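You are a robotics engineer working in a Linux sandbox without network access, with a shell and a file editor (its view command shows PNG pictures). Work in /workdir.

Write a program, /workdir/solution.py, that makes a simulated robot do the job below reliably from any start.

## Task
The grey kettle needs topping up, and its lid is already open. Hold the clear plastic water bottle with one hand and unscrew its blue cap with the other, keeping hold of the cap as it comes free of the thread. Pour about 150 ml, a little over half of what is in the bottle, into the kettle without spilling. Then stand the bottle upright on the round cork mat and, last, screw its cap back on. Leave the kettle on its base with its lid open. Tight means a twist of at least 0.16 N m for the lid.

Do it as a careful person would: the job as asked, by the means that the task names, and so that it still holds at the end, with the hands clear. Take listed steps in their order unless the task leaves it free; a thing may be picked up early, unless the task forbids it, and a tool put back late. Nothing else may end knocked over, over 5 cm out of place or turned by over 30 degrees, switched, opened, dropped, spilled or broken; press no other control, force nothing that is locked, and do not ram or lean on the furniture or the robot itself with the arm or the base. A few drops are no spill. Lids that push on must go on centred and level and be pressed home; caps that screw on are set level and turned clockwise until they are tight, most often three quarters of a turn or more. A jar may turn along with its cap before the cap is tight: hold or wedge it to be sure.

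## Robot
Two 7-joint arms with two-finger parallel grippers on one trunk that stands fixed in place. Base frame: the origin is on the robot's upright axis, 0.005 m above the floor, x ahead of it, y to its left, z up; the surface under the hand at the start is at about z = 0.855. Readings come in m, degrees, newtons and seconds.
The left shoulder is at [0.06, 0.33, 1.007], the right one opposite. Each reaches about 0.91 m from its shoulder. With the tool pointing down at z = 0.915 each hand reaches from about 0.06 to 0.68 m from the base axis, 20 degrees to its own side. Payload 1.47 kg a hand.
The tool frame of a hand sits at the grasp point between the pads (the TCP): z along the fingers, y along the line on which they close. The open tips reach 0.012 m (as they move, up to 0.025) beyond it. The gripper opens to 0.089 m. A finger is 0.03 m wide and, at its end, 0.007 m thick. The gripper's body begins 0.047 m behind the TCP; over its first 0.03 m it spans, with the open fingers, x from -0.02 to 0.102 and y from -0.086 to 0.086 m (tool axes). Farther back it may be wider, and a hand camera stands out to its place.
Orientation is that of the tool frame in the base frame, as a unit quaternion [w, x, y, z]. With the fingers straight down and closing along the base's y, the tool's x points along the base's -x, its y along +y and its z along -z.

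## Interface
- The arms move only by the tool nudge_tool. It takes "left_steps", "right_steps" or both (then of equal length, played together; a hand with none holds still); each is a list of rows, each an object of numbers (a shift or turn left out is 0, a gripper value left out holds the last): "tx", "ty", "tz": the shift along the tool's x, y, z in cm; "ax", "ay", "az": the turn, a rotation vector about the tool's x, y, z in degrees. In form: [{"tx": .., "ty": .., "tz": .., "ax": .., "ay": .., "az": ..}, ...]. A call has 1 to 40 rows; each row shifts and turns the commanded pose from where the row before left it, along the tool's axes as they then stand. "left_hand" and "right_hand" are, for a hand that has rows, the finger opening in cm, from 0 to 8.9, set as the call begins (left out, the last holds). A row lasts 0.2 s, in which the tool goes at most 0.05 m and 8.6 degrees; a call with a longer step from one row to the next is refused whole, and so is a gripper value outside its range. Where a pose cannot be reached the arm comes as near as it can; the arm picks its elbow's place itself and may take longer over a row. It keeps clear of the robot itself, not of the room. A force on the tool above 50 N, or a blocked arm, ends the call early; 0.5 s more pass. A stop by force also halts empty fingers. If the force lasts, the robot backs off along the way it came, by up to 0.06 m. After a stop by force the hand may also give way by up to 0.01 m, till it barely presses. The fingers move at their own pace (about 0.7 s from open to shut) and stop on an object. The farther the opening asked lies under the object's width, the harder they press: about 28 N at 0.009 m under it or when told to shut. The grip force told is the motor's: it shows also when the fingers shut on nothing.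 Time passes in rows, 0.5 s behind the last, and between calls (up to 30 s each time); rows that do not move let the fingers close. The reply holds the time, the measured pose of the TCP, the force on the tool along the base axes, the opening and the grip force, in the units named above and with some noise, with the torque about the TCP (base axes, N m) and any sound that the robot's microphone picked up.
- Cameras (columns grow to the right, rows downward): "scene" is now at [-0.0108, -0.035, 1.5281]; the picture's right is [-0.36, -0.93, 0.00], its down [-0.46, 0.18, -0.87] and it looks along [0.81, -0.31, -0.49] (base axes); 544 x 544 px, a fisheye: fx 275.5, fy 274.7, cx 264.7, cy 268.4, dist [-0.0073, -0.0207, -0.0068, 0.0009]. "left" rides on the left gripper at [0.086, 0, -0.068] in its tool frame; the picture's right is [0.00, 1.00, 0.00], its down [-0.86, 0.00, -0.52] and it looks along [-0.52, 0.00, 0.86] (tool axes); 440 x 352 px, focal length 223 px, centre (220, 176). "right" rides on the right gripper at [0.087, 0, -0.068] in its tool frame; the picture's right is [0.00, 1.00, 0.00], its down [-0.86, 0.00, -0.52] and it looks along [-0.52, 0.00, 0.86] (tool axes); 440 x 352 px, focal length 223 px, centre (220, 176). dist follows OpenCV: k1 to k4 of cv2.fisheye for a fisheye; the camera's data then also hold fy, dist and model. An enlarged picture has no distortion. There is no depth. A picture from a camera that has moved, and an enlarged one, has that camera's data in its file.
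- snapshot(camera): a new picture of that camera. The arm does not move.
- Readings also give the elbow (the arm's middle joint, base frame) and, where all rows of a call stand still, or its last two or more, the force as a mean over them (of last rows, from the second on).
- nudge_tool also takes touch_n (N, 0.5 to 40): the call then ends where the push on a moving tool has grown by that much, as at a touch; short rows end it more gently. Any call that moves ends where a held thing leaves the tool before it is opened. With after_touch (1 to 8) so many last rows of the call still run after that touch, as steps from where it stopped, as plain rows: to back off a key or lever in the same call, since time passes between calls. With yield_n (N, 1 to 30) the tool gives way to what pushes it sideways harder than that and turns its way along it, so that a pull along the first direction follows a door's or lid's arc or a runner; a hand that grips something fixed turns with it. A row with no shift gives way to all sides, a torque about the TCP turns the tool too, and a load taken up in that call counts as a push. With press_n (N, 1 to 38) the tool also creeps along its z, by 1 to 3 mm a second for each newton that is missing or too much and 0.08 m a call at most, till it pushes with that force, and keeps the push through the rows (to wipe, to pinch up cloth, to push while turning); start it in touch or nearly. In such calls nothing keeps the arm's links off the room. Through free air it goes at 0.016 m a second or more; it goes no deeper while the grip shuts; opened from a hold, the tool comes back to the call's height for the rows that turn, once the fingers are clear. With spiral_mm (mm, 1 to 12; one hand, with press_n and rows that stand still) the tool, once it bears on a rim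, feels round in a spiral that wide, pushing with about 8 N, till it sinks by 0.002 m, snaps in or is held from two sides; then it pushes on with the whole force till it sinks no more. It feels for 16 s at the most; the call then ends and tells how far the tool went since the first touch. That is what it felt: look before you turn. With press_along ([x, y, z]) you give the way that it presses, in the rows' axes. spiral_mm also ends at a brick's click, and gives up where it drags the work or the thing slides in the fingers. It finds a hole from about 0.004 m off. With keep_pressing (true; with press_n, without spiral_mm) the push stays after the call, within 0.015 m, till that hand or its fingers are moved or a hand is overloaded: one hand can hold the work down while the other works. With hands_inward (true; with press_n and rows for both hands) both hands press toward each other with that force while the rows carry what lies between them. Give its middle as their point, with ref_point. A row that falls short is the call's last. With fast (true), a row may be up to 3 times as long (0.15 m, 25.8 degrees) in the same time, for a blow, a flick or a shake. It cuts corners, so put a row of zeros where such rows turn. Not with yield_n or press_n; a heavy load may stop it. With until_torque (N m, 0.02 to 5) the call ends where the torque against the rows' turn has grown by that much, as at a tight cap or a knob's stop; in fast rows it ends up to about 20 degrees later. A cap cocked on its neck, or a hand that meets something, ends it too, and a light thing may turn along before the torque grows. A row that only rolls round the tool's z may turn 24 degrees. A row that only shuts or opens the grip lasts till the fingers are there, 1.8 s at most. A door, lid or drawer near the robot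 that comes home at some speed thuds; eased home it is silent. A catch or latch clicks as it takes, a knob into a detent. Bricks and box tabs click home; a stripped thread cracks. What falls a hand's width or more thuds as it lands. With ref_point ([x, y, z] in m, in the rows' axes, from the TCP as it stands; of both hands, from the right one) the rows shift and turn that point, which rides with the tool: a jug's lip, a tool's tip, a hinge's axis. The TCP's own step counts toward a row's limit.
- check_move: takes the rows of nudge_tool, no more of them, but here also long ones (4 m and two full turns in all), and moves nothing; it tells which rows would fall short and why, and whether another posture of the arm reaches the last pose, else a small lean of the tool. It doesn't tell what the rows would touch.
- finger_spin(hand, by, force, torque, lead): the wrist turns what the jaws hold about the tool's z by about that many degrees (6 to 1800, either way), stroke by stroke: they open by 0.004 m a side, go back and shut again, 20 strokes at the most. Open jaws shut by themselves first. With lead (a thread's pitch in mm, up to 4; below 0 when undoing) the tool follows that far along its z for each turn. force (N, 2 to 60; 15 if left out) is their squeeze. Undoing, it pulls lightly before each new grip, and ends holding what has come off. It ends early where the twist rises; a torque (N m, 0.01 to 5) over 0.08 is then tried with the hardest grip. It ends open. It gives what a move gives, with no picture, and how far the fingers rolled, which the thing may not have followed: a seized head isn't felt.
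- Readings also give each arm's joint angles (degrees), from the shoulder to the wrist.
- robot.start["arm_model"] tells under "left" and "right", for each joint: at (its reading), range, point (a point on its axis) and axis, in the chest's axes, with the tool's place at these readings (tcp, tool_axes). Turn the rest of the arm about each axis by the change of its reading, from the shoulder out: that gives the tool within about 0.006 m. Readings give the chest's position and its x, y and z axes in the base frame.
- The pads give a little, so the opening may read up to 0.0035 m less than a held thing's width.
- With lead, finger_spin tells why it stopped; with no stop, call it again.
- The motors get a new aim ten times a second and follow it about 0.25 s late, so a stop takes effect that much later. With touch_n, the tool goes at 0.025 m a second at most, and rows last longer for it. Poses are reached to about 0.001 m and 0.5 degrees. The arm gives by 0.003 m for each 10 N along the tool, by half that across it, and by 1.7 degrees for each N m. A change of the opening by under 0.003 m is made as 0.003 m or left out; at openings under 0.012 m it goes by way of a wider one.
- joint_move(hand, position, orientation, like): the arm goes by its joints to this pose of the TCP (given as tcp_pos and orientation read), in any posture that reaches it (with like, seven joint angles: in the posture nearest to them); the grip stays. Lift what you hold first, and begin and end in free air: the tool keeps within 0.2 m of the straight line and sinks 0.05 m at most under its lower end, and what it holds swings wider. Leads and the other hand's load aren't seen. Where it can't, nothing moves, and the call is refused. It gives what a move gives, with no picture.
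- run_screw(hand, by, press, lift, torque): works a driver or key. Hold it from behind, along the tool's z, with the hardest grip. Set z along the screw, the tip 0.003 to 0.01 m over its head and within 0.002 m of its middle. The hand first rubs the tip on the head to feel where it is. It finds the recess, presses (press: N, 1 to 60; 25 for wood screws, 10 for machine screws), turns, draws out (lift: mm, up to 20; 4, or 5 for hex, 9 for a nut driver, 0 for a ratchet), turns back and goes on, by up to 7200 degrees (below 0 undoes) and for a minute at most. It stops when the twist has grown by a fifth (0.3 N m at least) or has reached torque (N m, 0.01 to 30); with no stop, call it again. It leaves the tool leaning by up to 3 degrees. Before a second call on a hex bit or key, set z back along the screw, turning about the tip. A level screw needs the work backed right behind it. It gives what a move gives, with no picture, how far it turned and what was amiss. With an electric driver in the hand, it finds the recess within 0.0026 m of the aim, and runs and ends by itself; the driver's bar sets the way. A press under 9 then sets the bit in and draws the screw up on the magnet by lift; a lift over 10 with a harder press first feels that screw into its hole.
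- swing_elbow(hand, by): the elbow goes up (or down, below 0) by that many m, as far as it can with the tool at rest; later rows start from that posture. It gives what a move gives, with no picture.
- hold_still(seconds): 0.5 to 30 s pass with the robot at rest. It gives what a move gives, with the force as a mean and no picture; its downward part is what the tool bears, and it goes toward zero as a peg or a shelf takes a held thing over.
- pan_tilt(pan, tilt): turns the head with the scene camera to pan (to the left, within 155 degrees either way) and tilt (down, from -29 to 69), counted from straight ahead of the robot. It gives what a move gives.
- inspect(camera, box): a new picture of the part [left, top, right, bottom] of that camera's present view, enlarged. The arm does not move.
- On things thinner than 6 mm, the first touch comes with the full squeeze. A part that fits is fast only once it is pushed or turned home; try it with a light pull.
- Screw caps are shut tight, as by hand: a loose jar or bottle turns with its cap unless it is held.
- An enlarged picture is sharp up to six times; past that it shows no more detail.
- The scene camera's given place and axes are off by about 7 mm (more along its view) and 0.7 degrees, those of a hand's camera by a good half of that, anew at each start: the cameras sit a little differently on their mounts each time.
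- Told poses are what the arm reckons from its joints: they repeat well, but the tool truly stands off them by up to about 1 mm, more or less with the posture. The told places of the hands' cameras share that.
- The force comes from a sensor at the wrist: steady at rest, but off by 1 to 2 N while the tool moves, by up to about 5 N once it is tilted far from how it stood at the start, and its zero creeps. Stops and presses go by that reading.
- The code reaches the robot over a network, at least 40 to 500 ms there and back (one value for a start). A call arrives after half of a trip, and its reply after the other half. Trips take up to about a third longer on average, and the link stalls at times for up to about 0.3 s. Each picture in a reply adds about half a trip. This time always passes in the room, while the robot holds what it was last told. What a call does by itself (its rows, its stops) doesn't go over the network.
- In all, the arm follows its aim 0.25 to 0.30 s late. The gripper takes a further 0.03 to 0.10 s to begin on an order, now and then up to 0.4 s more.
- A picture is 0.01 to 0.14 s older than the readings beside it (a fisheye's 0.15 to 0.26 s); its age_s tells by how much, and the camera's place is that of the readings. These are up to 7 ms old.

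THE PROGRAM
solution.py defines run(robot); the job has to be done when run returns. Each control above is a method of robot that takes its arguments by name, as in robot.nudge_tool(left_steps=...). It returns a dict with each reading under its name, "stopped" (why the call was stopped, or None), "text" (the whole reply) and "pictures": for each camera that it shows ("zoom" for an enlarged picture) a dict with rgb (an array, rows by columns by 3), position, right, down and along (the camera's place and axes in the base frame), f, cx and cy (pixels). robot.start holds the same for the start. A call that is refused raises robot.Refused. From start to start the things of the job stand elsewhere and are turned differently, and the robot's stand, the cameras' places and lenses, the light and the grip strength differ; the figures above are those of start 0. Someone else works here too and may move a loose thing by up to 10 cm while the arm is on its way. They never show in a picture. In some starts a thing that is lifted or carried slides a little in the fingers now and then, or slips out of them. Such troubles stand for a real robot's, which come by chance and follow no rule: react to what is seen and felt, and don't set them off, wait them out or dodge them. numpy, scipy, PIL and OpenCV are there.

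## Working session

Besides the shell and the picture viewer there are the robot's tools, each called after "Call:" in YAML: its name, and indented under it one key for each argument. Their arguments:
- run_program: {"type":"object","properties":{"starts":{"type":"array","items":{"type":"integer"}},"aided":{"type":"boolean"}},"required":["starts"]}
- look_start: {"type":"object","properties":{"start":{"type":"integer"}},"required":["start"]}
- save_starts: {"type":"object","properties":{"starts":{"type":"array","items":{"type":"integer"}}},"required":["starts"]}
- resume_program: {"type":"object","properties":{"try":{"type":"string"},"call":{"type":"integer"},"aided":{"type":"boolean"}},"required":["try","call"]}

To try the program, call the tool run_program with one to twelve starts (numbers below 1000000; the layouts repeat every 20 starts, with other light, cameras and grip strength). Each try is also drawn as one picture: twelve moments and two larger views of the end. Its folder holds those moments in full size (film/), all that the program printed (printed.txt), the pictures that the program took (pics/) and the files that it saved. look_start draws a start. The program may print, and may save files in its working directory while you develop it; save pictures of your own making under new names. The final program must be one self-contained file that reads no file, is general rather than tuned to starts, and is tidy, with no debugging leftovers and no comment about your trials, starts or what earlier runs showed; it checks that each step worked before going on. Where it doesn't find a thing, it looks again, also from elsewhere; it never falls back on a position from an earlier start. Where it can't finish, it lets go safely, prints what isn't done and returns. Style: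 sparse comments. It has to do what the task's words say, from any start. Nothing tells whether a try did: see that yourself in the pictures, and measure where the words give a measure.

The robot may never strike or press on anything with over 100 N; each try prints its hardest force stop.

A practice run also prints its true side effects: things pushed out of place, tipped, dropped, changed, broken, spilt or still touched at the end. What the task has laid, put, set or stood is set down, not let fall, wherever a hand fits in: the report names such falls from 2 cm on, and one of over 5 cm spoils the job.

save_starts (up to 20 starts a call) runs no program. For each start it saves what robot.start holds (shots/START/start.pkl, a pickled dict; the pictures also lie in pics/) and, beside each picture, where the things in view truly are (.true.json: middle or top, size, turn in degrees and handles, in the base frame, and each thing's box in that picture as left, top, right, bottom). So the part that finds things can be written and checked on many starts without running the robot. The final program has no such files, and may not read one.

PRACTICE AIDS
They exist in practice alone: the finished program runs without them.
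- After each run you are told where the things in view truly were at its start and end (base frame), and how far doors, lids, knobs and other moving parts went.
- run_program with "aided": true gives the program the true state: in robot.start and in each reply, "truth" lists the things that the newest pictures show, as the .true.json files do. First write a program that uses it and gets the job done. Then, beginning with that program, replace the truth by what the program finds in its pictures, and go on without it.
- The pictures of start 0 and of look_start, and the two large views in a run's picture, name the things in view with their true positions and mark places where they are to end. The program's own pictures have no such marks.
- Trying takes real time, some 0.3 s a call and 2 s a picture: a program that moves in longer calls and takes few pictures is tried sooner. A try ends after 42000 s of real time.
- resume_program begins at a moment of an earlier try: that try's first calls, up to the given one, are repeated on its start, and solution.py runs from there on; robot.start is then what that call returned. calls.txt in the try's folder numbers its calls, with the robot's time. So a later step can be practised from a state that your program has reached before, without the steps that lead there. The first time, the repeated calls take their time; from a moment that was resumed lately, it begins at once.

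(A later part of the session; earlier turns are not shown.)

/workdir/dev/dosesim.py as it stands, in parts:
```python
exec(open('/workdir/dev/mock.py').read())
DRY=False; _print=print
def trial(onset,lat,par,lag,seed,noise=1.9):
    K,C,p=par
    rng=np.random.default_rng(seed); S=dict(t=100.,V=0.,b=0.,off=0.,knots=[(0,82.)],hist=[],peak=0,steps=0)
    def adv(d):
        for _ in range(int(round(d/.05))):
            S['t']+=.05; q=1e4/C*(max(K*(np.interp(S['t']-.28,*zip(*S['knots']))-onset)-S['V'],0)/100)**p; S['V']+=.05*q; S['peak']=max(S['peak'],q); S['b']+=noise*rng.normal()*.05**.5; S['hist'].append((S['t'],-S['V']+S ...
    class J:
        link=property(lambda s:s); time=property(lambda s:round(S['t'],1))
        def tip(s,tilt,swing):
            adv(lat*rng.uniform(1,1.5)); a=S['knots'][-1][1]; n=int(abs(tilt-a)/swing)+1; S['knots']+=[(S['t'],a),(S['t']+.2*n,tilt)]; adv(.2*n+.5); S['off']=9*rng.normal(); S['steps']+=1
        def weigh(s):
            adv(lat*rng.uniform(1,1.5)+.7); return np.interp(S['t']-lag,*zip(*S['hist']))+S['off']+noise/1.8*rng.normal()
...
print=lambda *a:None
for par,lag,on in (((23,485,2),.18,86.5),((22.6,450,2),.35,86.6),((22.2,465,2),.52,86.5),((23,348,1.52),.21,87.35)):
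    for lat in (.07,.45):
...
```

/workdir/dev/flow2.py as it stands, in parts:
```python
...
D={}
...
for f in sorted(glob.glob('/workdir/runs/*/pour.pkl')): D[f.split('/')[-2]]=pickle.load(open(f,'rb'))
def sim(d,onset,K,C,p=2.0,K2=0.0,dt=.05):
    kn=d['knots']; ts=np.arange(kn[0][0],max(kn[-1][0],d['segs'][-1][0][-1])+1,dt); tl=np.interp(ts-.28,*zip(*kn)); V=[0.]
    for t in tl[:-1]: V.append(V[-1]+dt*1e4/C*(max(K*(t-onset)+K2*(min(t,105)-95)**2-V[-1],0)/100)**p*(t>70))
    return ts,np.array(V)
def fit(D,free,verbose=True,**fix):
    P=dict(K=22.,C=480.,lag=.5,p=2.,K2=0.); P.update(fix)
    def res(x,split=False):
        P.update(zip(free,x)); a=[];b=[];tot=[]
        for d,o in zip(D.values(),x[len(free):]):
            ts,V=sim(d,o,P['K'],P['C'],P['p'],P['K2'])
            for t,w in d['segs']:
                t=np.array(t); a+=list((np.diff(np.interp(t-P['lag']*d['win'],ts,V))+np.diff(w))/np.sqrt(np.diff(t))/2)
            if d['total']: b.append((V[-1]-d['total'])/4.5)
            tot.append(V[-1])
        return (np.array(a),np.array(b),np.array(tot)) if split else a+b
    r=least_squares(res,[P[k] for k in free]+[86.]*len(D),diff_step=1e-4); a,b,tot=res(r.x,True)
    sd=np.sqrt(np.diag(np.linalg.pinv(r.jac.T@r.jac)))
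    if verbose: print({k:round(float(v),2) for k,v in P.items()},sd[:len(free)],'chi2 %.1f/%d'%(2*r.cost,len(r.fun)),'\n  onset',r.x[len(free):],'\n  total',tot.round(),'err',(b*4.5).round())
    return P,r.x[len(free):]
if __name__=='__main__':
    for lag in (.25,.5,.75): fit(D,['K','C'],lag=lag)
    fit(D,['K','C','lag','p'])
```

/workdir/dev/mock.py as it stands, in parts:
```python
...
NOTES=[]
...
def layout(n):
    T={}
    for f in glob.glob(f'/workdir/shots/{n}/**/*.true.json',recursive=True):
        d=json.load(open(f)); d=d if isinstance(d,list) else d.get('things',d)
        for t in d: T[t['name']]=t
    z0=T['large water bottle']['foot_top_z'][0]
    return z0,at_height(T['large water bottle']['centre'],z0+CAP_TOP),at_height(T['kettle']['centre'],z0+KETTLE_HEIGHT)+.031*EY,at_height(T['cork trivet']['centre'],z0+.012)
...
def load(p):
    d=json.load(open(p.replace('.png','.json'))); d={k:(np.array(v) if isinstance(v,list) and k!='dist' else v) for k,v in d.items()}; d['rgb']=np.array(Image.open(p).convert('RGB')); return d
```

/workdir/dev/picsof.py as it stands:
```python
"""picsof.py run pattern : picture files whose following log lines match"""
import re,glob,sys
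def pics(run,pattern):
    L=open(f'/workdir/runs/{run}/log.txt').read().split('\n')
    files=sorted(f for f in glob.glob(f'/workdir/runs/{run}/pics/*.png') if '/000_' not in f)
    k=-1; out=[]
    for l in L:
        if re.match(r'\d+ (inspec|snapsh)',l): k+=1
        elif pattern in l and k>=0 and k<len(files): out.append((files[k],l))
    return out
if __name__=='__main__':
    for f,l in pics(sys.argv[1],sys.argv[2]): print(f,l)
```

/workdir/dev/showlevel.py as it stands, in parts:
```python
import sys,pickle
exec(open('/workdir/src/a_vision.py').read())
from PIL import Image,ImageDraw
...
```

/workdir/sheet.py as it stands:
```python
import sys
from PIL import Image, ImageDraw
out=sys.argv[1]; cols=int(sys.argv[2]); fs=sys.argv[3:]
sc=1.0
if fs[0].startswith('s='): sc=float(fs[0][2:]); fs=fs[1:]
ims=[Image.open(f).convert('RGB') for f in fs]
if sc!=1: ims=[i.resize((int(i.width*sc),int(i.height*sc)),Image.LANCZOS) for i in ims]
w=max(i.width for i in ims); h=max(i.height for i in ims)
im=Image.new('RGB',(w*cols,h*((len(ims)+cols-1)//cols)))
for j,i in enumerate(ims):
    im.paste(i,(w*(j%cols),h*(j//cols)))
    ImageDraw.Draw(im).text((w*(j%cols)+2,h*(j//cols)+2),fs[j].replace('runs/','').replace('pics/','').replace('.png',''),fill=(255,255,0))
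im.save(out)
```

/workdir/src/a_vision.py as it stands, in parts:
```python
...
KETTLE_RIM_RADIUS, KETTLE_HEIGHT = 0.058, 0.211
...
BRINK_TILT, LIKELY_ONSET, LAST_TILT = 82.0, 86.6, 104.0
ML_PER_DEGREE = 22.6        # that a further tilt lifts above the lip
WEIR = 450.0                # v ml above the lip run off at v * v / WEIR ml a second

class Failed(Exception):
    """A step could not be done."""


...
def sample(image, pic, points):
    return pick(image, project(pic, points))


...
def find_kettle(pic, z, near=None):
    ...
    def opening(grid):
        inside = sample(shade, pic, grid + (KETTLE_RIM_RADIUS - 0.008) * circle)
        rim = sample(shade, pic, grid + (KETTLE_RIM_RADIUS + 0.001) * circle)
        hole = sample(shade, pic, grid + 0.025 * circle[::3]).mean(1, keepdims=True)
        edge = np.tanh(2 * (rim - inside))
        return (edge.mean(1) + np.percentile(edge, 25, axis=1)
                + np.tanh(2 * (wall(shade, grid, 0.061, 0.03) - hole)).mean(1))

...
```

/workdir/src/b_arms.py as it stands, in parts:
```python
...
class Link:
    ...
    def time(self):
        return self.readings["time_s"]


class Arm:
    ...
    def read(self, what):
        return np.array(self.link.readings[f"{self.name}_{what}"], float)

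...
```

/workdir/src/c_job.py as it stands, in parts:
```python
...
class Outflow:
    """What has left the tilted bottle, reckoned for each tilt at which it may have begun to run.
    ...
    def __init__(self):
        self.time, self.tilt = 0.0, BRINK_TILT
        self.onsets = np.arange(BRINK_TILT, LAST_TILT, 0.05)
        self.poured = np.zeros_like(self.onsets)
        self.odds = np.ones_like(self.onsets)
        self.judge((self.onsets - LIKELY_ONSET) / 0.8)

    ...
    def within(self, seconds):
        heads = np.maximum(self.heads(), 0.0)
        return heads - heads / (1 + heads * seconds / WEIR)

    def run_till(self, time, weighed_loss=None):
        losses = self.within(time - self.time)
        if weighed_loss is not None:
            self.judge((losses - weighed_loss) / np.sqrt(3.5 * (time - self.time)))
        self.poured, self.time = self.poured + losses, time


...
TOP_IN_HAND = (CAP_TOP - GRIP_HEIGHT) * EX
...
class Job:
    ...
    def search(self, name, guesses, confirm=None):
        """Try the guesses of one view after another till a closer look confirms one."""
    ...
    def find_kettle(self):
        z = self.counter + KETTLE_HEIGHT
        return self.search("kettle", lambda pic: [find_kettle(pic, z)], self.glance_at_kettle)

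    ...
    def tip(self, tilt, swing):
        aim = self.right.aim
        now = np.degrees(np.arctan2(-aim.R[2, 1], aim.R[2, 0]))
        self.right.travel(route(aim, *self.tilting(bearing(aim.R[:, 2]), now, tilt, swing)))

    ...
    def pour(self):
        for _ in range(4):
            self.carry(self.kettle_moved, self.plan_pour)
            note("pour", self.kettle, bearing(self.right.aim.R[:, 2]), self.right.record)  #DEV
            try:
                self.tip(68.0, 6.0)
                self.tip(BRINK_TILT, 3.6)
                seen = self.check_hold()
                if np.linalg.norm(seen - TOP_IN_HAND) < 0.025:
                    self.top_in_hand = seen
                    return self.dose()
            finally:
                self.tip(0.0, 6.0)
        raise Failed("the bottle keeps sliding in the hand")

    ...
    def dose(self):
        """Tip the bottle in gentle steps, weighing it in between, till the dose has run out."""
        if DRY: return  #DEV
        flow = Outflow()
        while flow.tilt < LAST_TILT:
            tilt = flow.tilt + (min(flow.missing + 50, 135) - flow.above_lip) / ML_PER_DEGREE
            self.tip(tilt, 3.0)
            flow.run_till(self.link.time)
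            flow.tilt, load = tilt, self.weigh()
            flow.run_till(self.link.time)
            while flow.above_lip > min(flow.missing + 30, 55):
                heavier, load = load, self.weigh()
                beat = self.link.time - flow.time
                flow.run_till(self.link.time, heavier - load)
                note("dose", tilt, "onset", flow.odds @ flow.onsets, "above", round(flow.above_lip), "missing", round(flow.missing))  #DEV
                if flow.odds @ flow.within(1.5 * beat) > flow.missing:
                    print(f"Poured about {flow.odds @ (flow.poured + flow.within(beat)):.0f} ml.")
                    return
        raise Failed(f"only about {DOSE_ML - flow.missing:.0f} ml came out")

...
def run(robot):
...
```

```bash
cd /workdir; cut -c1-170 runs/021_start77/log.txt; python3 sheet.py /tmp/k.png 3 s=1.1 $(ls runs/021_start77/pics/*.png | grep -v /000_ | head -6); python3 - <<'E'
import sys,subprocess,glob
sys.path.insert(0,'dev')
from picsof import pics
fs=[f for d in sorted(glob.glob('runs/021_*')) for f,l in pics(d[5:],'STREAM')]
subprocess.run(['python3','sheet.py','/tmp/st.png','4','s=0.85']+fs)
E
python3 dev/flow2.py
```

```text
      T large water bottle [0.383, -0.061, 0.993] 165.0 0
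      T cork trivet [0.432, 0.417, 0.874] 0.0 0
      T lid [0.383, -0.061, 1.115] 165.0 0
  * ===== find the things
1 joint_  t 3.6 w7 [0.3597, 0.4302, 1.29] F [0.1, 0.0, -0.1] M [0.0, 0.01, 0.01] o 0.0888 q [-12, -15, -4, 76, -1, 119, 1]
2 joint_  t 5.9 w5 [0.3295, -0.4407, 1.2896] F [-0.2, -0.1, 0.1] M [0.0, -0.02, 0.01] o 0.0888 q [-20, -19, -1, 80, 0, 119, -142]
3 pan_ti pan=0 tilt=45 t 7.4 w3
4 snapsh camera=scene t None w2 !! ['taken']
  * find_kettle [ 0.6194 -0.1609  1.071 ] 2.565
5 inspec camera=scene t None w3
  * find_kettle [ 0.6206 -0.1496  1.071 ] 1.7855
6 pan_ti pan=25 tilt=50 t 10.0 w3
7 snapsh camera=scene t None w2 !! ['taken']
  * find_kettle [ 0.6212 -0.1636  1.071 ] 2.373
8 inspec camera=scene t None w3
  * find_kettle [ 0.6231 -0.1661  1.071 ] 1.7686
9 pan_ti pan=-25 tilt=50 t 12.9 w4
10 snapsh camera=scene t None w2 !! ['taken']
  * find_kettle [ 0.6257 -0.1588  1.071 ] 2.7161
11 inspec camera=scene t None w2
  * find_kettle [ 0.6268 -0.1461  1.071 ] 1.6976
12 pan_ti pan=0 tilt=30 t 15.5 w4
13 snapsh camera=scene t None w2 !! ['taken']
  * find_kettle [ 0.6099 -0.1606  1.071 ] 2.7022
14 inspec camera=scene t None w2
  * find_kettle [ 0.6118 -0.1631  1.071 ] 1.843
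15 nudge_ left=10 t 19.4 w6 [0.3601, 0.4297, 1.2897] F [0.1, 0.2, -0.3] M [-0.02, 0.01, 0.01] o 0.0888 q [-32, -15, 9, 76, 3, 119, 137]
16 snapsh camera=left t None w1 !! ['taken']
  * find_kettle [ 0.5959 -0.185   1.071 ] 1.5973
17 nudge_ left=17 t 24.1 w9 [0.3596, 0.4304, 1.2896] F [0.4, 0.1, -0.2] M [-0.01, 0.07, 0.0] o 0.0888 q [10, -16, -20, 76, -6, 119, -134]
18 snapsh camera=left t None w2 !! ['taken']
  * find_kettle [ 0.3846 -0.0681  1.071 ] 0.3566
{'K': 24.47, 'C': 503.63, 'lag': 0.25, 'p': 2.0, 'K2': 0.0} [ 0.7  41.87] chi2 211.0/157 
  onset [86.59 87.06 87.3  85.63 85.88 87.04 86.61 86.65 86.29 86.81 86.75 87.91 86.47 87.12 85.32 87.21 87.21] 
  total [177. 163. 182. 195. 194. 230. 160. 160. 170. 156. 162. 131. 161. 152. 178. 150. 137.] err [ 2.  1.  1. -1. -1. -4.  2. -1. 10.  1.  1. -4.  2.  9.]
{'K': 24.23, 'C': 464.89, 'lag': 0.5, 'p': 2.0, 'K2': 0.0} [ 0.63 37.89] chi2 212.2/157 
  onset [86.71 87.18 87.41 86.69 86.81 87.2  86.74 86.76 86.45 86.92 86.89 87.99 86.61 87.23 85.47 87.32 87.3 ] 
  total [175. 161. 180. 170. 171. 226. 157. 159. 167. 154. 159. 130. 159. 150. 175. 148. 136.] err [-0. -1. -1. -3. -3. -6. -0. -3.  9. -2. -0. -7.  1.  7.]
{'K': 23.9, 'C': 496.43, 'lag': 0.75, 'p': 2.0, 'K2': 0.0} [ 0.58 39.29] chi2 253.5/157 
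  onset [86.66 87.12 87.33 87.35 87.49 87.21 86.65 86.65 86.38 86.81 86.8  87.86 86.52 87.12 85.42 87.2  87.18] 
  total [171. 158. 177. 150. 151. 220. 155. 156. 164. 151. 156. 128. 156. 148. 171. 146. 134.] err [ -4.  -4.  -4.  -6.  -5. -10.  -3.  -6.   8.  -5.  -3. -11.  -1.   6.]
{'K': 24.37, 'C': 341.16, 'lag': 0.3, 'p': 1.43, 'K2': 0.0} [ 0.65 39.61  0.08  0.24] chi2 204.6/157 
  onset [87.54 87.99 88.23 87.19 87.52 87.76 87.57 87.61 87.26 87.75 87.71 88.83 87.42 88.07 86.31 88.16 88.14] 
  total [176. 162. 181. 176. 172. 232. 159. 159. 169. 155. 161. 131. 160. 151. 176. 149. 137.] err [ 1. -0. -0. -2. -2. -5.  1. -2. 10. -0.  1. -6.  2.  8.]
```

View /tmp/k.png

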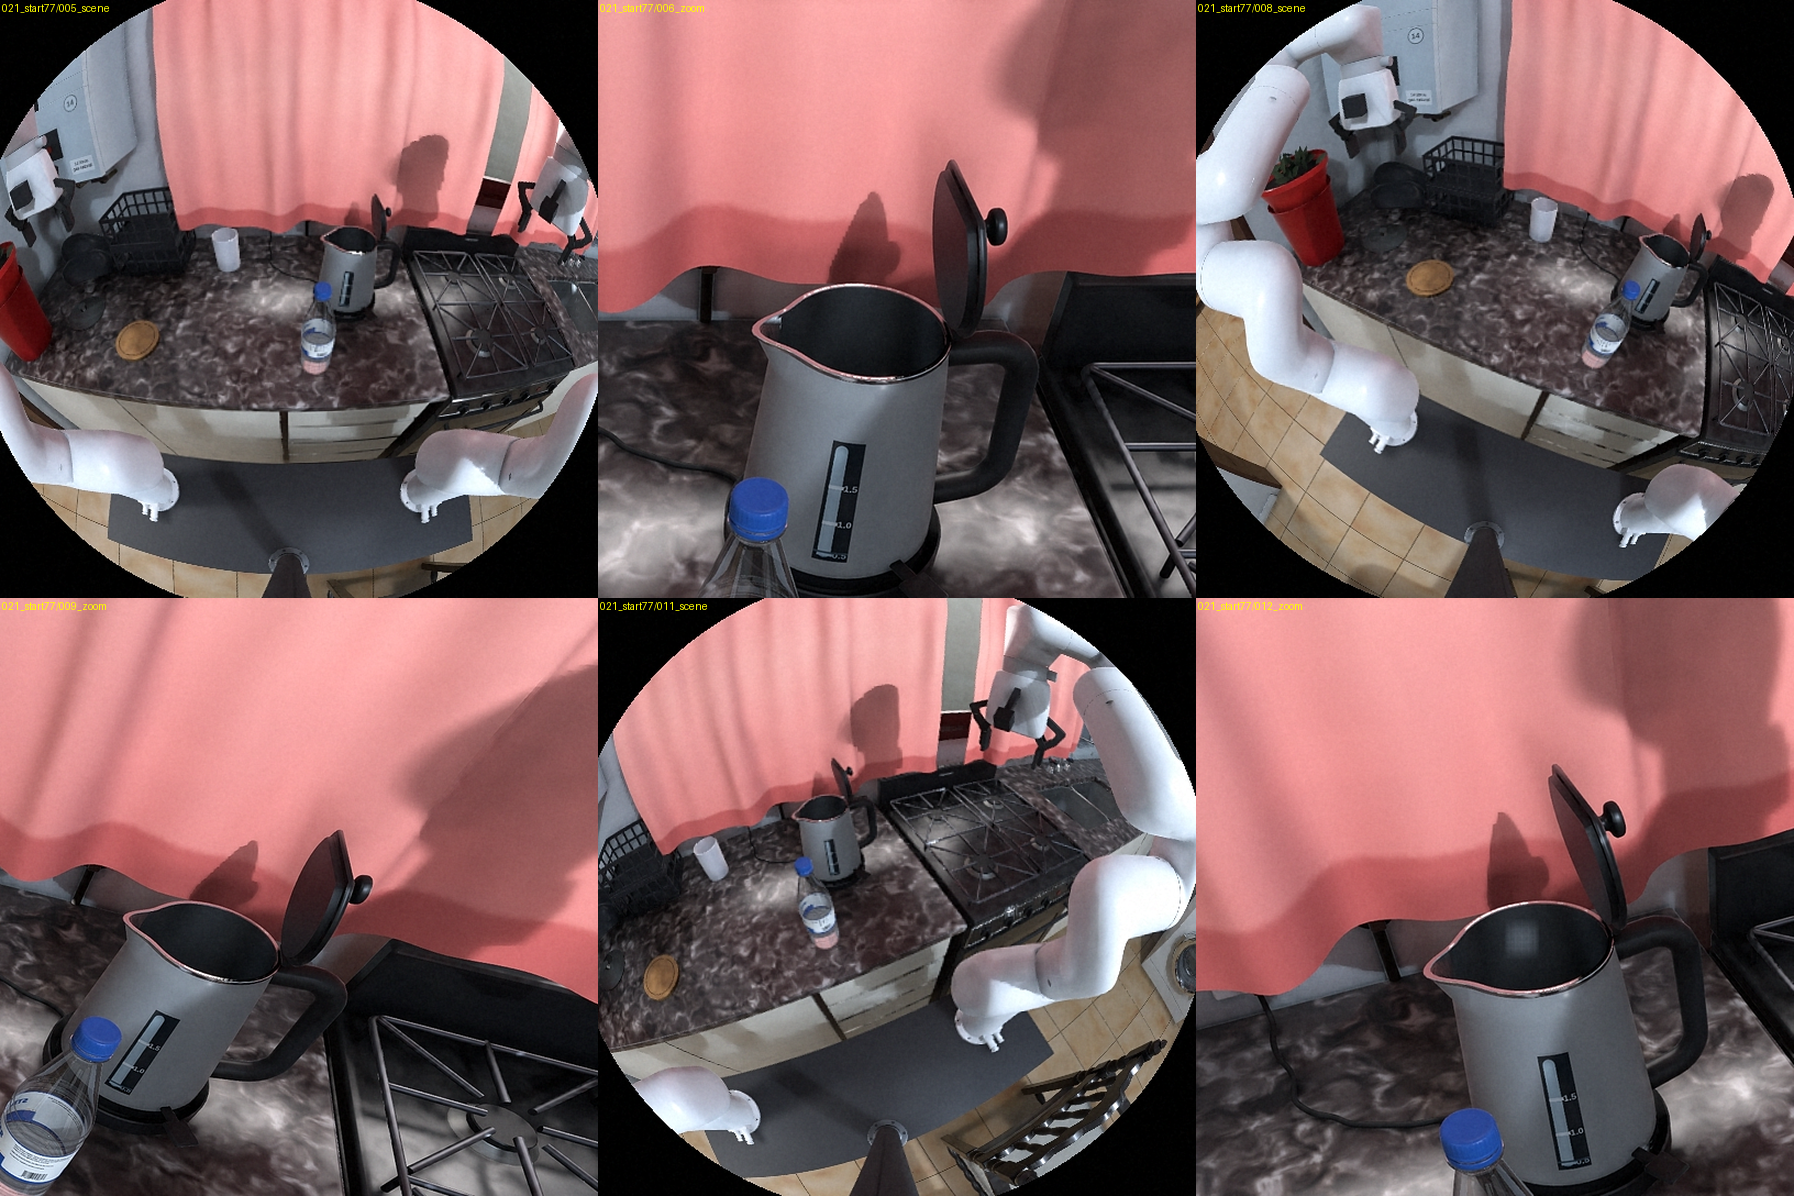

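View /tmp/st.png

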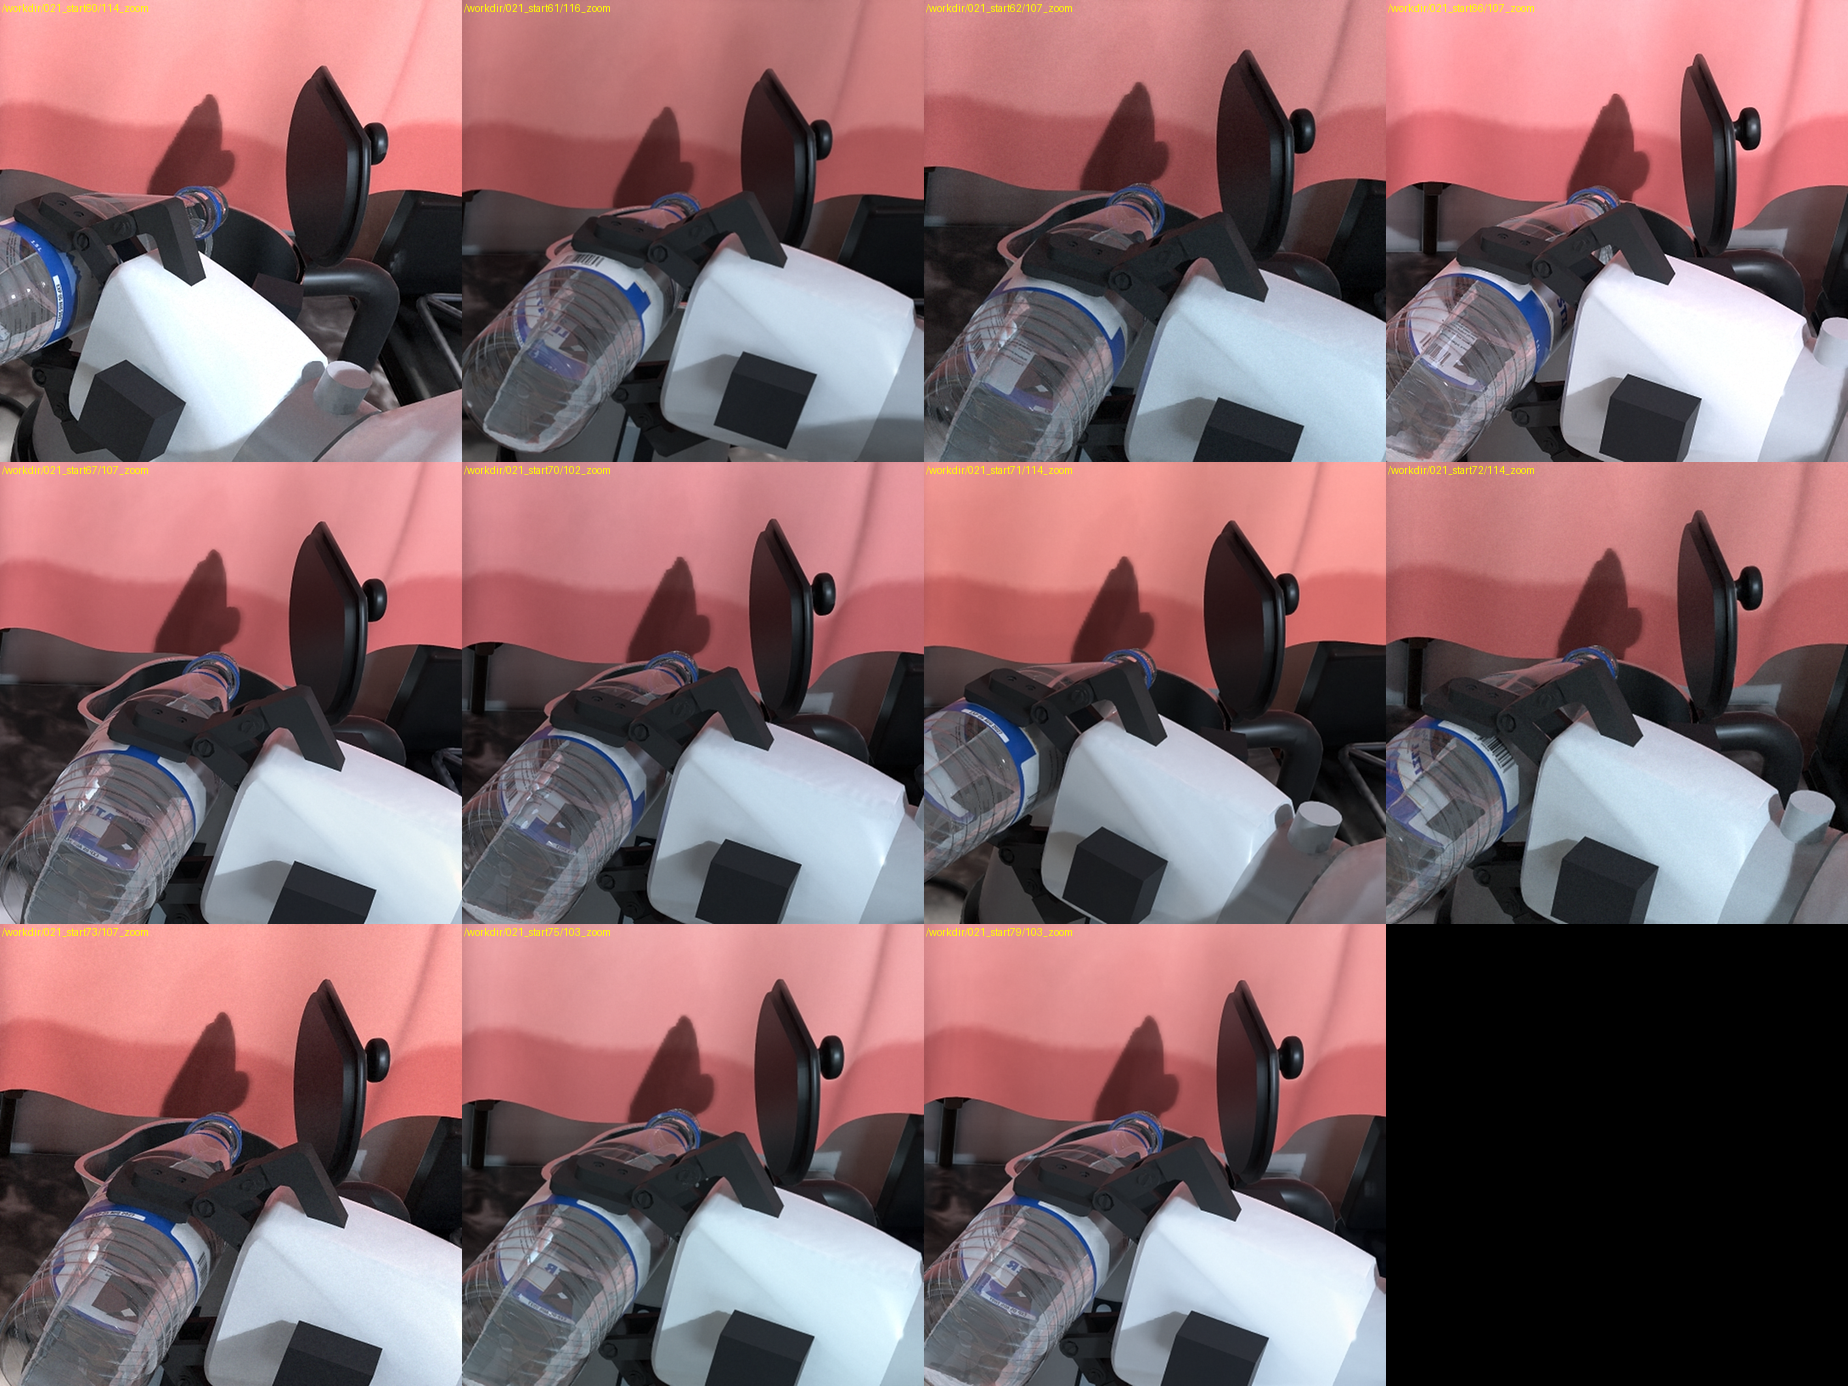

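```bash
cd /workdir && python3 - <<'E'
s=open('dev/flow2.py').read()
s=s.replace("def sim(d,","""for k,d in D.items():
    d['sd']=7
    if '_start' in k:
        W=[np.array(m.split(),float) for m in re.findall(r'WEIGHED . \\[(.*?)\\]',open(f'/workdir/runs/{k}/printed.txt').read())]
        d['total']=W[0].mean()-W[1].mean(); d['full']=W[0].mean(); d['sd']=np.sqrt(sum(max(w.var(ddof=1),80)/len(w) for w in W))
def sim(d,""").replace("/4.5)","/d['sd'])").replace("(b*4.5).round()","b.round(1)")
s+='''    exec(open('/workdir/dev/mock.py').read())
    def replay(d):
        f=Outflow()
        for (t,tilt),(ts,ws) in zip(d['knots'][1::2],d['segs']):
            f.run_till(t+.5); f.tilt=tilt; f.run_till(ts[0])
            for t,l in zip(ts[1:],-np.diff(ws)): beat=t-f.time; f.run_till(t,l)
        return f.odds@(f.poured+f.within(beat)),f.odds@f.onsets
    N={k:d for k,d in D.items() if '_start' in k}
    for ML_PER_DEGREE,WEIR,LIKELY_ONSET in((22.6,450,86.6),(24,470,86.9),(24,500,86.8),(24.5,500,86.9)):
        R=np.array([replay(d) for d in N.values()]); e=np.array([d['total'] for d in N.values()])-R[:,0]; w=np.array([d['sd'] for d in N.values()])**-2
        print(ML_PER_DEGREE,WEIR,LIKELY_ONSET,e.round(),'bias %.1f rms %.1f'%(np.average(e,weights=w),np.average(e*e,weights=w)**.5),R[:,1].round(1))
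    print(np.array([[d['full'],d['sd']] for d in N.values()]).T.round())
'''
open('dev/flow2.py','w').write(s)
E
python3 dev/flow2.py; python3 - <<'E'
import glob,re,numpy as np
for f in sorted(glob.glob('/workdir/runs/0[12][19]_*/log.txt')):
    t=open(f).read()
    m=re.search(r'\* pour \[(.*?)\] (\S+)',t)
    if not m: continue
    k=np.array(m[1].split(),float); b=re.search(r'T kettle base (\[.*?\])',t); h=re.findall(r'\* hold \[(.*?)\]',t); hb=re.search(r'\* hold \[(.*?)\]',t[m.end():])
    print(f[14:25],((k-eval(b[1]))[:2]*1000).round() if b else None,m[2],'brink',(np.array(hb[1].split(),float)*1000).round(),[int(np.linalg.norm(np.array(x.split(),float))*1000) for x in h],re.findall(r'find_kettle .*\] (\S{4})',t))
E
```

```text
{'K': 25.07, 'C': 494.53, 'lag': 0.25, 'p': 2.0, 'K2': 0.0} [ 0.71 40.79] chi2 182.5/157 
  onset [86.73 87.23 87.48 85.89 86.11 87.14 86.81 86.68 86.72 86.89 86.9  86.97 86.71 87.26 85.85 87.46 86.81] 
  total [179. 164. 184. 195. 194. 234. 160. 165. 166. 159. 164. 158. 161. 154. 171. 149. 152.] err [ 0.6  0.3  0.4 -0.2 -0.7 -0.5  0.3 -0.4  1.4  0.5  0.3 -1.1  0.8  2.3]
{'K': 24.49, 'C': 466.57, 'lag': 0.5, 'p': 2.0, 'K2': 0.0} [ 0.65 38.12] chi2 187.2/157 
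  onset [86.81 87.3  87.53 86.78 86.91 87.23 86.87 86.75 86.77 86.93 86.94 87.18 86.81 87.27 86.04 87.47 86.93] 
  total [174. 160. 179. 170. 171. 228. 156. 161. 162. 155. 160. 151. 156. 151. 164. 147. 147.] err [-0.1 -0.3 -0.2 -0.8 -1.2 -1.2 -0.2 -1.   1.1 -0.2 -0.2 -1.8  0.4  1.8]
{'K': 23.79, 'C': 492.37, 'lag': 0.75, 'p': 2.0, 'K2': 0.0} [ 0.6  39.54] chi2 221.3/157 
  onset [86.78 87.25 87.45 87.33 87.47 87.2  86.74 86.64 86.62 86.8  86.79 87.18 86.73 87.1  86.06 87.29 86.87] 
  total [167. 154. 173. 150. 151. 220. 152. 156. 158. 151. 156. 143. 150. 148. 156. 143. 141.] err [-1.1 -1.2 -1.1 -1.5 -1.9 -1.9 -0.8 -1.7  0.8 -0.8 -0.8 -2.5 -0.1  1.3]
{'K': 25.05, 'C': 316.91, 'lag': 0.22, 'p': 1.25, 'K2': 0.0} [ 0.7  23.48  0.09  0.19] chi2 176.2/157 
  onset [87.96 88.43 88.68 87.61 87.98 88.42 88.03 87.94 87.92 88.1  88.1  88.2  87.9  88.46 87.17 88.65 88.04] 
  total [177. 163. 182. 176. 170. 229. 159. 163. 165. 158. 163. 157. 160. 153. 168. 149. 150.] err [ 0.3  0.1  0.1 -0.3 -0.9 -0.6  0.1 -0.5  1.3  0.4  0.2 -1.4  0.8  2.1]
22.6 450 86.6 [ 13.  22.  20.   4.  19. -28.   6.   5.  33.  -5. -25.] bias 9.7 rms 15.6 [86.6 86.7 86.7 86.4 86.9 86.6 86.4 86.8 86.1 86.8 86.2]
24 470 86.9 [ 10.  19.  17.   2.  16. -30.   3.   2.  31.  -8. -28.] bias 7.1 rms 14.2 [86.9 87.  87.  86.8 87.2 86.9 86.7 87.1 86.4 87.1 86.5]
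24 500 86.8 [ 10.  20.  17.   2.  16. -30.   3.   2.  31.  -7. -28.] bias 7.3 rms 14.3 [86.8 86.9 86.9 86.7 87.1 86.8 86.6 87.  86.3 87.  86.4]
24.5 500 86.9 [  9.  19.  16.   1.  15. -31.   2.   1.  30.  -8. -29.] bias 6.2 rms 13.8 [86.9 87.  87.1 86.8 87.2 86.9 86.8 87.2 86.4 87.1 86.5]
[[421. 419. 419. 421. 411. 388. 426. 415. 434. 407. 402.]
 [  6.   8.   6.   7.   6.  25.   8.   6.  11.   6.  12.]]
019_start43 [ 7. -5.] 42.0 brink [ 5. -0.  0.] [0, 2, 2, 4, 2, 1, 3, 4, 4] ['3.46', '2.80', '1.53', '1.66', '2.68', '2.68']
019_start45 [ 3. -3.] 54.0 brink [-0.  0. -1.] [0, 0, 1, 0, 0, 1, 2, 2] ['3.25', '2.74', '2.75', '2.72', '2.73']
019_start48 [ 12. -14.] 60.0 brink [14. -0. -1.] [1, 6, 8, 14, 8, 8, 8, 12, 12, 11] ['3.00', '2.35', '2.46', '2.44', '2.44', '2.35']
021_start60 [ 6. -8.] 36.0 brink [4. 0. 0.] [1, 1, 3, 1, 2, 4, 4, 4] ['3.26', '2.33', '2.51', '2.49', '2.60']
021_start61 [ 6. -8.] 60.0 brink [-8.  0. -8.] [2, 6, 11, 12, 17, 18, 18, 0, 0, 1, 0] ['2.91', '2.59', '2.65', '2.64', '2.68']
021_start62 [ 8. -9.] 60.0 brink [ 4.  0. -4.] [0, 5, 5, 5, 5, 3, 4, 5, 7] ['3.27', '2.66', '2.52', '2.57', '2.55', '2.53']
021_start66 [2. 8.] 60.0 brink [-2. -0. 10.] [1, 4, 7, 10, 7, 2, 1, 0, 3] ['2.90', '2.19', '2.04', '2.33', '2.23', '2.26']
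021_start67 [ 0. -5.] 60.0 brink [-1. -0. -4.] [0, 1, 1, 3, 2, 3, 5, 6, 6] ['3.30', '2.67', '2.61', '2.65', '2.67', '2.66']
021_start70 [-5.  3.] 60.0 brink [-6.  0.  2.] [1, 2, 5, 3, 0, 0, 0, 1] ['3.14', '2.65', '2.68', '2.68', '2.66']
021_start71 [ 1. -9.] 48.0 brink [-1.  0. -6.] [2, 0, 5, 5, 5, 8, 6, 7] ['3.29', '2.66', '2.56', '2.49', '2.64']
021_start72 [5. 0.] 54.0 brink [ 2. -0.  4.] [0, 1, 4, 2, 2, 4, 4, 6] ['2.96', '2.63', '2.46', '2.44', '2.52']
021_start73 [ 7. -7.] 60.0 brink [ 2.  0. -2.] [1, 2, 4, 2, 4, 3, 1, 2, 4] ['3.37', '2.43', '2.66', '2.62', '2.63', '2.62']
021_start75 [ 6. -3.] 60.0 brink [ 3. -0.  4.] [3, 3, 4, 3, 5, 7, 7, 8] ['3.22', '2.65', '2.67', '2.67', '2.68']
021_start79 [-4. -5.] 60.0 brink [-2.  0. -1.] [4, 1, 2, 0, 2, 5, 5, 4] ['2.55', '2.68', '2.67', '2.69', '2.70']
```

```bash
cd /workdir && python3 - <<'E'
c=open('src/c_job.py').read()
c=c.replace("return heads - heads / (1 + heads * seconds / WEIR)","return heads - heads / (1 + 0.5 * WEIR * seconds * np.sqrt(heads)) ** 2").replace("LIKELY_ONSET) / 0.8)","LIKELY_ONSET) / 0.55)")
c=c.replace("min(flow.missing + 50, 135)","min(flow.missing + 35, 115)").replace("min(flow.missing + 30, 55)","min(flow.missing + 20, 40)")
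open('src/c_job.py','w').write(c)
a=open('src/a_vision.py').read()
i=a.index('BRINK_TILT,'); j=a.index('\n\nclass Failed')
a=a[:i]+'''BRINK_TILT, LIKELY_ONSET, LAST_TILT = 82.0, 87.6, 104.0
ML_PER_DEGREE = 25.0        # that a further tilt lifts above the lip
WEIR = 0.029                # v ml above the lip run off at WEIR * v ** 1.5 ml a second
'''+a[j:]
open('src/a_vision.py','w').write(a)
s=open('dev/flow2.py').read()
s=s.replace("for lag in (.25,.5,.75): fit(D,['K','C'],lag=lag)\n    fit(D,['K','C','lag','p'])","fit(D,['K','C','lag'],p=1.5)").replace("((22.6,450,86.6),(24,470,86.9),(24,500,86.8),(24.5,500,86.9))","((ML_PER_DEGREE,WEIR,LIKELY_ONSET),(25,.028,87.5))")
open('dev/flow2.py','w').write(s)
s=open('dev/dosesim.py').read()
s=s.replace("(((23,485,2),.18,86.5),((22.6,450,2),.35,86.6),((22.2,465,2),.52,86.5),((23,348,1.52),.21,87.35))","(((25.07,495,2),.18,86.85),((24.5,467,2),.35,86.95),((25.05,317,1.25),.15,88.1))")
open('dev/dosesim.py','w').write(s)
E
python3 dev/flow2.py; python3 dev/dosesim.py
```

```text
{'K': 24.91, 'C': 350.85, 'lag': 0.27, 'p': 1.5, 'K2': 0.0} [ 0.7  21.76  0.07] chi2 177.5/157 
  onset [87.54 88.02 88.27 87.11 87.42 87.76 87.61 87.51 87.51 87.69 87.68 87.8  87.5  88.05 86.73 88.24 87.63] 
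  total [178. 163. 182. 180. 176. 235. 159. 163. 165. 158. 163. 156. 160. 153. 168. 148. 150.] err [ 0.4  0.1  0.2 -0.4 -0.9 -0.7  0.2 -0.5  1.3  0.3  0.2 -1.4  0.8  2.1]
25.0 0.029 87.6 [  8.  17.  15.  -1.  11. -33.   1.  -1.  31. -10. -28.] bias 4.3 rms 12.7 [87.9 87.9 88.  87.8 88.  87.9 87.7 88.1 87.5 88.1 87.5]
25 0.028 87.5 [  7.  17.  14.  -1.  10. -33.   1.  -1.  31. -10. -29.] bias 4.2 rms 12.7 [87.8 87.9 87.9 87.7 88.  87.8 87.6 88.  87.4 88.  87.5]
[[421. 419. 419. 421. 411. 388. 426. 415. 434. 407. 402.]
 [  6.   8.   6.   7.   6.  25.   8.   6.  11.   6.  12.]]
0.18 0.07 148±13 T14 pk31 n3.0 | 150±7 T13 pk31 n2.6 | 155±7 T12 pk34 n2.0 | 163±6 T11 pk45 n2.0 | 172±9 T11 pk60 n2.0
0.18 0.45 148±10 T16 pk30 n3.0 | 151±12 T14 pk30 n2.4 | 154±6 T12 pk34 n2.0 | 165±8 T12 pk45 n2.0 | 176±6 T11 pk60 n2.0
0.35 0.07 142±10 T14 pk30 n3.0 | 144±7 T13 pk31 n2.5 | 149±7 T11 pk33 n2.0 | 155±6 T11 pk44 n2.0 | 164±9 T11 pk59 n2.0
0.35 0.45 142±8 T16 pk29 n3.0 | 145±12 T14 pk30 n2.4 | 149±5 T12 pk33 n2.0 | 156±8 T11 pk44 n2.0 | 169±6 T11 pk59 n2.0
0.15 0.07 148±12 T14 pk29 n3.0 | 149±8 T13 pk29 n2.6 | 153±7 T12 pk31 n2.0 | 160±7 T11 pk39 n2.0 | 168±9 T11 pk49 n2.0
0.15 0.45 148±9 T16 pk29 n3.0 | 149±12 T14 pk29 n2.4 | 153±6 T12 pk31 n2.0 | 161±8 T11 pk39 n2.0 | 171±6 T11 pk49 n2.0
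```

```bash
cd /workdir && python3 - <<'E'
c=open('src/c_job.py').read()
c=c.replace("""            self.tip(tilt, 3.0)
            flow.run_till(self.link.time)""","""            self.tip(tilt, 3.0)
            flow.run_till(self.link.time - TILT_LEAD)""").replace("seen - TOP_IN_HAND) < 0.025","seen - TOP_IN_HAND) < 0.035")
open('src/c_job.py','w').write(c)
a=open('src/a_vision.py').read()
a=a.replace("ml a second\n","ml a second\nTILT_LEAD = 0.2             # seconds by which a new tilt takes effect before its move ends\n")
a=a.replace('''        inside = sample(shade, pic, grid + (KETTLE_RIM_RADIUS - 0.008) * circle)
        rim = sample(shade, pic, grid + (KETTLE_RIM_RADIUS + 0.001) * circle)
        hole = sample(shade, pic, grid + 0.025 * circle[::3]).mean(1, keepdims=True)
        edge = np.tanh(2 * (rim - inside))
        return (edge.mean(1) + np.percentile(edge, 25, axis=1)
''','''        rings = np.array([sample(shade, pic, grid + (KETTLE_RIM_RADIUS + d) * circle)
                          for d in np.arange(-0.009, 0.005, 0.0026)])
        hole = sample(shade, pic, grid + 0.025 * circle[::3]).mean(1, keepdims=True)
        edges = np.tanh(2 * (rings[3:] - rings[:-3]))
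        return ((edges.mean(2) + np.percentile(edges, 25, axis=2)).max(0)
''')
open('src/a_vision.py','w').write(a)
s=open('dev/flow2.py').read().replace("f.run_till(t+.5)","f.run_till(t+.5-TILT_LEAD)")
open('dev/flow2.py','w').write(s)
E
cat > dev/tk.py <<'E'
import sys,re
sys.path.insert(0,'/workdir/dev')
from mock import *
from picsof import pics
for d in sorted(glob.glob('/workdir/runs/0[12][19]_*')):
    if '011' in d: continue
    out=[]; n=int(d.split('start')[1])%20; K=layout(n)[2]
    for f,l in pics(d.split('/')[-1],'find_kettle'):
        m=re.search(r'\[(.*?)\] (\S+)',l); p=np.array(m[1].split(),float); pic=load(f); t=time.time()
        find_kettle(pic,p[2],p if 'zoom' in f else None); _,q,v=NOTES[-1]
        out.append('%s %.1f>%.1f (%.0f,%.0f)'%(f.split('_')[-1][0],float(m[2]),v,*(1000*(q-K)[:2])))
    print(d[-2:],*out,'%.1fs'%(time.time()-t))
E
python3 dev/tk.py; python3 dev/flow2.py | tail -4; python3 dev/dosesim.py
```

```text
43 s 3.5>3.4 (18,-0) z 2.8>2.8 (17,-0) z 1.5>1.6 (4,124) z 1.7>1.6 (9,218) z 2.7>2.7 (23,-6) z 2.7>2.7 (22,-6) 0.1s
45 s 3.3>3.2 (-12,-7) z 2.7>2.8 (-11,-6) z 2.8>2.8 (-4,-9) z 2.7>2.7 (-4,-9) z 2.7>2.7 (-2,-9) 0.1s
48 s 3.0>2.9 (25,-12) z 2.4>2.4 (26,-13) z 2.5>2.7 (30,-16) z 2.4>2.6 (30,-17) z 2.4>2.7 (30,-16) z 2.4>2.5 (31,-14) 0.1s
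52 s 3.1>3.1 (-5,-2) z 2.7>2.8 (-6,-2) 0.1s
60 s 3.3>3.2 (14,-3) z 2.3>2.6 (12,-4) z 2.5>2.6 (7,-2) z 2.5>2.6 (8,-1) z 2.6>2.7 (8,-2) 0.1s
61 s 2.9>2.8 (7,-9) z 2.6>2.6 (6,-15) z 2.7>2.7 (7,-15) z 2.6>2.7 (6,-15) z 2.7>2.7 (6,-15) 0.1s
62 s 3.3>3.2 (8,8) z 2.7>2.7 (5,4) z 2.5>2.7 (12,4) z 2.6>2.7 (11,4) z 2.6>2.7 (12,3) z 2.5>2.7 (12,3) 0.1s
66 s 2.9>2.9 (-2,20) z 2.2>2.2 (-4,11) z 2.0>2.0 (-9,13) z 2.3>2.1 (-15,18) z 2.2>2.1 (-10,15) z 2.3>2.3 (-9,16) 0.1s
67 s 3.3>3.2 (1,-11) z 2.7>2.7 (-0,-11) z 2.6>2.6 (4,-12) z 2.7>2.7 (3,-12) z 2.7>2.7 (3,-13) z 2.7>2.7 (3,-12) 0.2s
70 s 3.1>3.1 (-0,13) z 2.7>2.7 (-2,12) z 2.7>2.7 (-6,13) z 2.7>2.7 (-6,12) z 2.7>2.6 (-6,12) 0.1s
71 s 3.3>3.2 (11,-15) z 2.7>2.7 (12,-18) z 2.6>2.7 (21,-20) z 2.5>2.6 (21,-19) z 2.6>2.7 (22,-20) 0.1s
72 s 3.0>2.9 (18,-1) z 2.6>2.6 (18,-2) z 2.5>2.5 (11,1) z 2.4>2.5 (11,1) z 2.5>2.5 (11,1) 0.1s
73 s 3.4>3.3 (25,2) z 2.4>2.8 (25,2) z 2.7>2.7 (14,5) z 2.6>2.7 (14,5) z 2.6>2.7 (14,5) z 2.6>2.7 (13,5) 0.1s
75 s 3.2>3.2 (8,-3) z 2.7>2.7 (6,-3) z 2.7>2.7 (9,-4) z 2.7>2.7 (12,-5) z 2.7>2.7 (12,-5) 0.2s
77 s 2.6>2.7 (23,-5) z 1.8>2.7 (25,-6) s 2.4>2.5 (27,-8) z 1.8>2.7 (26,-11) s 2.7>2.8 (28,-1) z 1.7>2.7 (31,-2) s 2.7>2.7 (14,-5) z 1.8>2.7 (14,-4) l 1.6>1.6 (1,-28) l 0.4>0.4 (-211,88) 0.2s
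79 s 2.6>2.6 (4,-7) z 2.7>2.7 (5,-7) z 2.7>2.7 (2,-8) z 2.7>2.7 (2,-8) z 2.7>2.7 (2,-8) 0.2s
25.0 0.029 87.6 [  0.  10.   7.  -8.   5. -40.  -6.  -8.  23. -17. -36.] bias -2.9 rms 12.4 [87.6 87.7 87.7 87.5 87.9 87.6 87.5 87.8 87.2 87.8 87.3]
25 0.028 87.5 [  0.   9.   7.  -8.   4. -40.  -6.  -8.  23. -17. -36.] bias -3.0 rms 12.4 [87.6 87.7 87.7 87.5 87.8 87.5 87.4 87.8 87.1 87.7 87.2]
[[421. 419. 419. 421. 411. 388. 426. 415. 434. 407. 402.]
 [  6.   8.   6.   7.   6.  25.   8.   6.  11.   6.  12.]]
0.18 0.07 140±10 T13 pk31 n3.0 | 142±8 T12 pk31 n2.2 | 149±6 T11 pk34 n2.0 | 155±7 T10 pk45 n2.0 | 163±9 T10 pk60 n2.0
0.18 0.45 143±11 T16 pk29 n2.9 | 144±12 T13 pk30 n2.2 | 149±7 T12 pk34 n2.0 | 157±6 T11 pk45 n2.0 | 171±6 T11 pk60 n2.0
0.35 0.07 135±10 T13 pk30 n3.0 | 137±7 T12 pk31 n2.1 | 143±6 T11 pk33 n2.0 | 147±7 T10 pk44 n2.0 | 153±9 T10 pk59 n2.0
0.35 0.45 137±10 T15 pk29 n2.9 | 139±11 T13 pk29 n2.2 | 141±7 T11 pk33 n2.0 | 149±5 T11 pk44 n2.0 | 163±8 T11 pk59 n2.0
0.15 0.07 139±11 T13 pk29 n3.0 | 141±8 T12 pk29 n2.2 | 147±6 T11 pk31 n2.0 | 153±7 T10 pk39 n2.0 | 158±10 T10 pk49 n2.0
0.15 0.45 144±10 T16 pk29 n3.0 | 144±12 T14 pk28 n2.4 | 147±8 T12 pk31 n2.0 | 153±5 T11 pk39 n2.0 | 164±9 T11 pk49 n2.0
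```

```bash
cd /workdir && sed -i 's/^TILT_LEAD = 0.2  /TILT_LEAD = 0.12 /' src/a_vision.py && grep TILT_LEAD src/a_vision.py
python3 - <<'E'
import sys,subprocess,glob
sys.path.insert(0,'dev')
from picsof import pics
fs=[f for f,l in pics('021_start66','find_kettle')][1:4]+[f for f,l in pics('019_start43','find_kettle')][2:5]
subprocess.run(['python3','sheet.py','/tmp/k.png','3','s=0.7']+fs)
E
```

```text
TILT_LEAD = 0.12            # seconds by which a new tilt takes effect before its move ends
```

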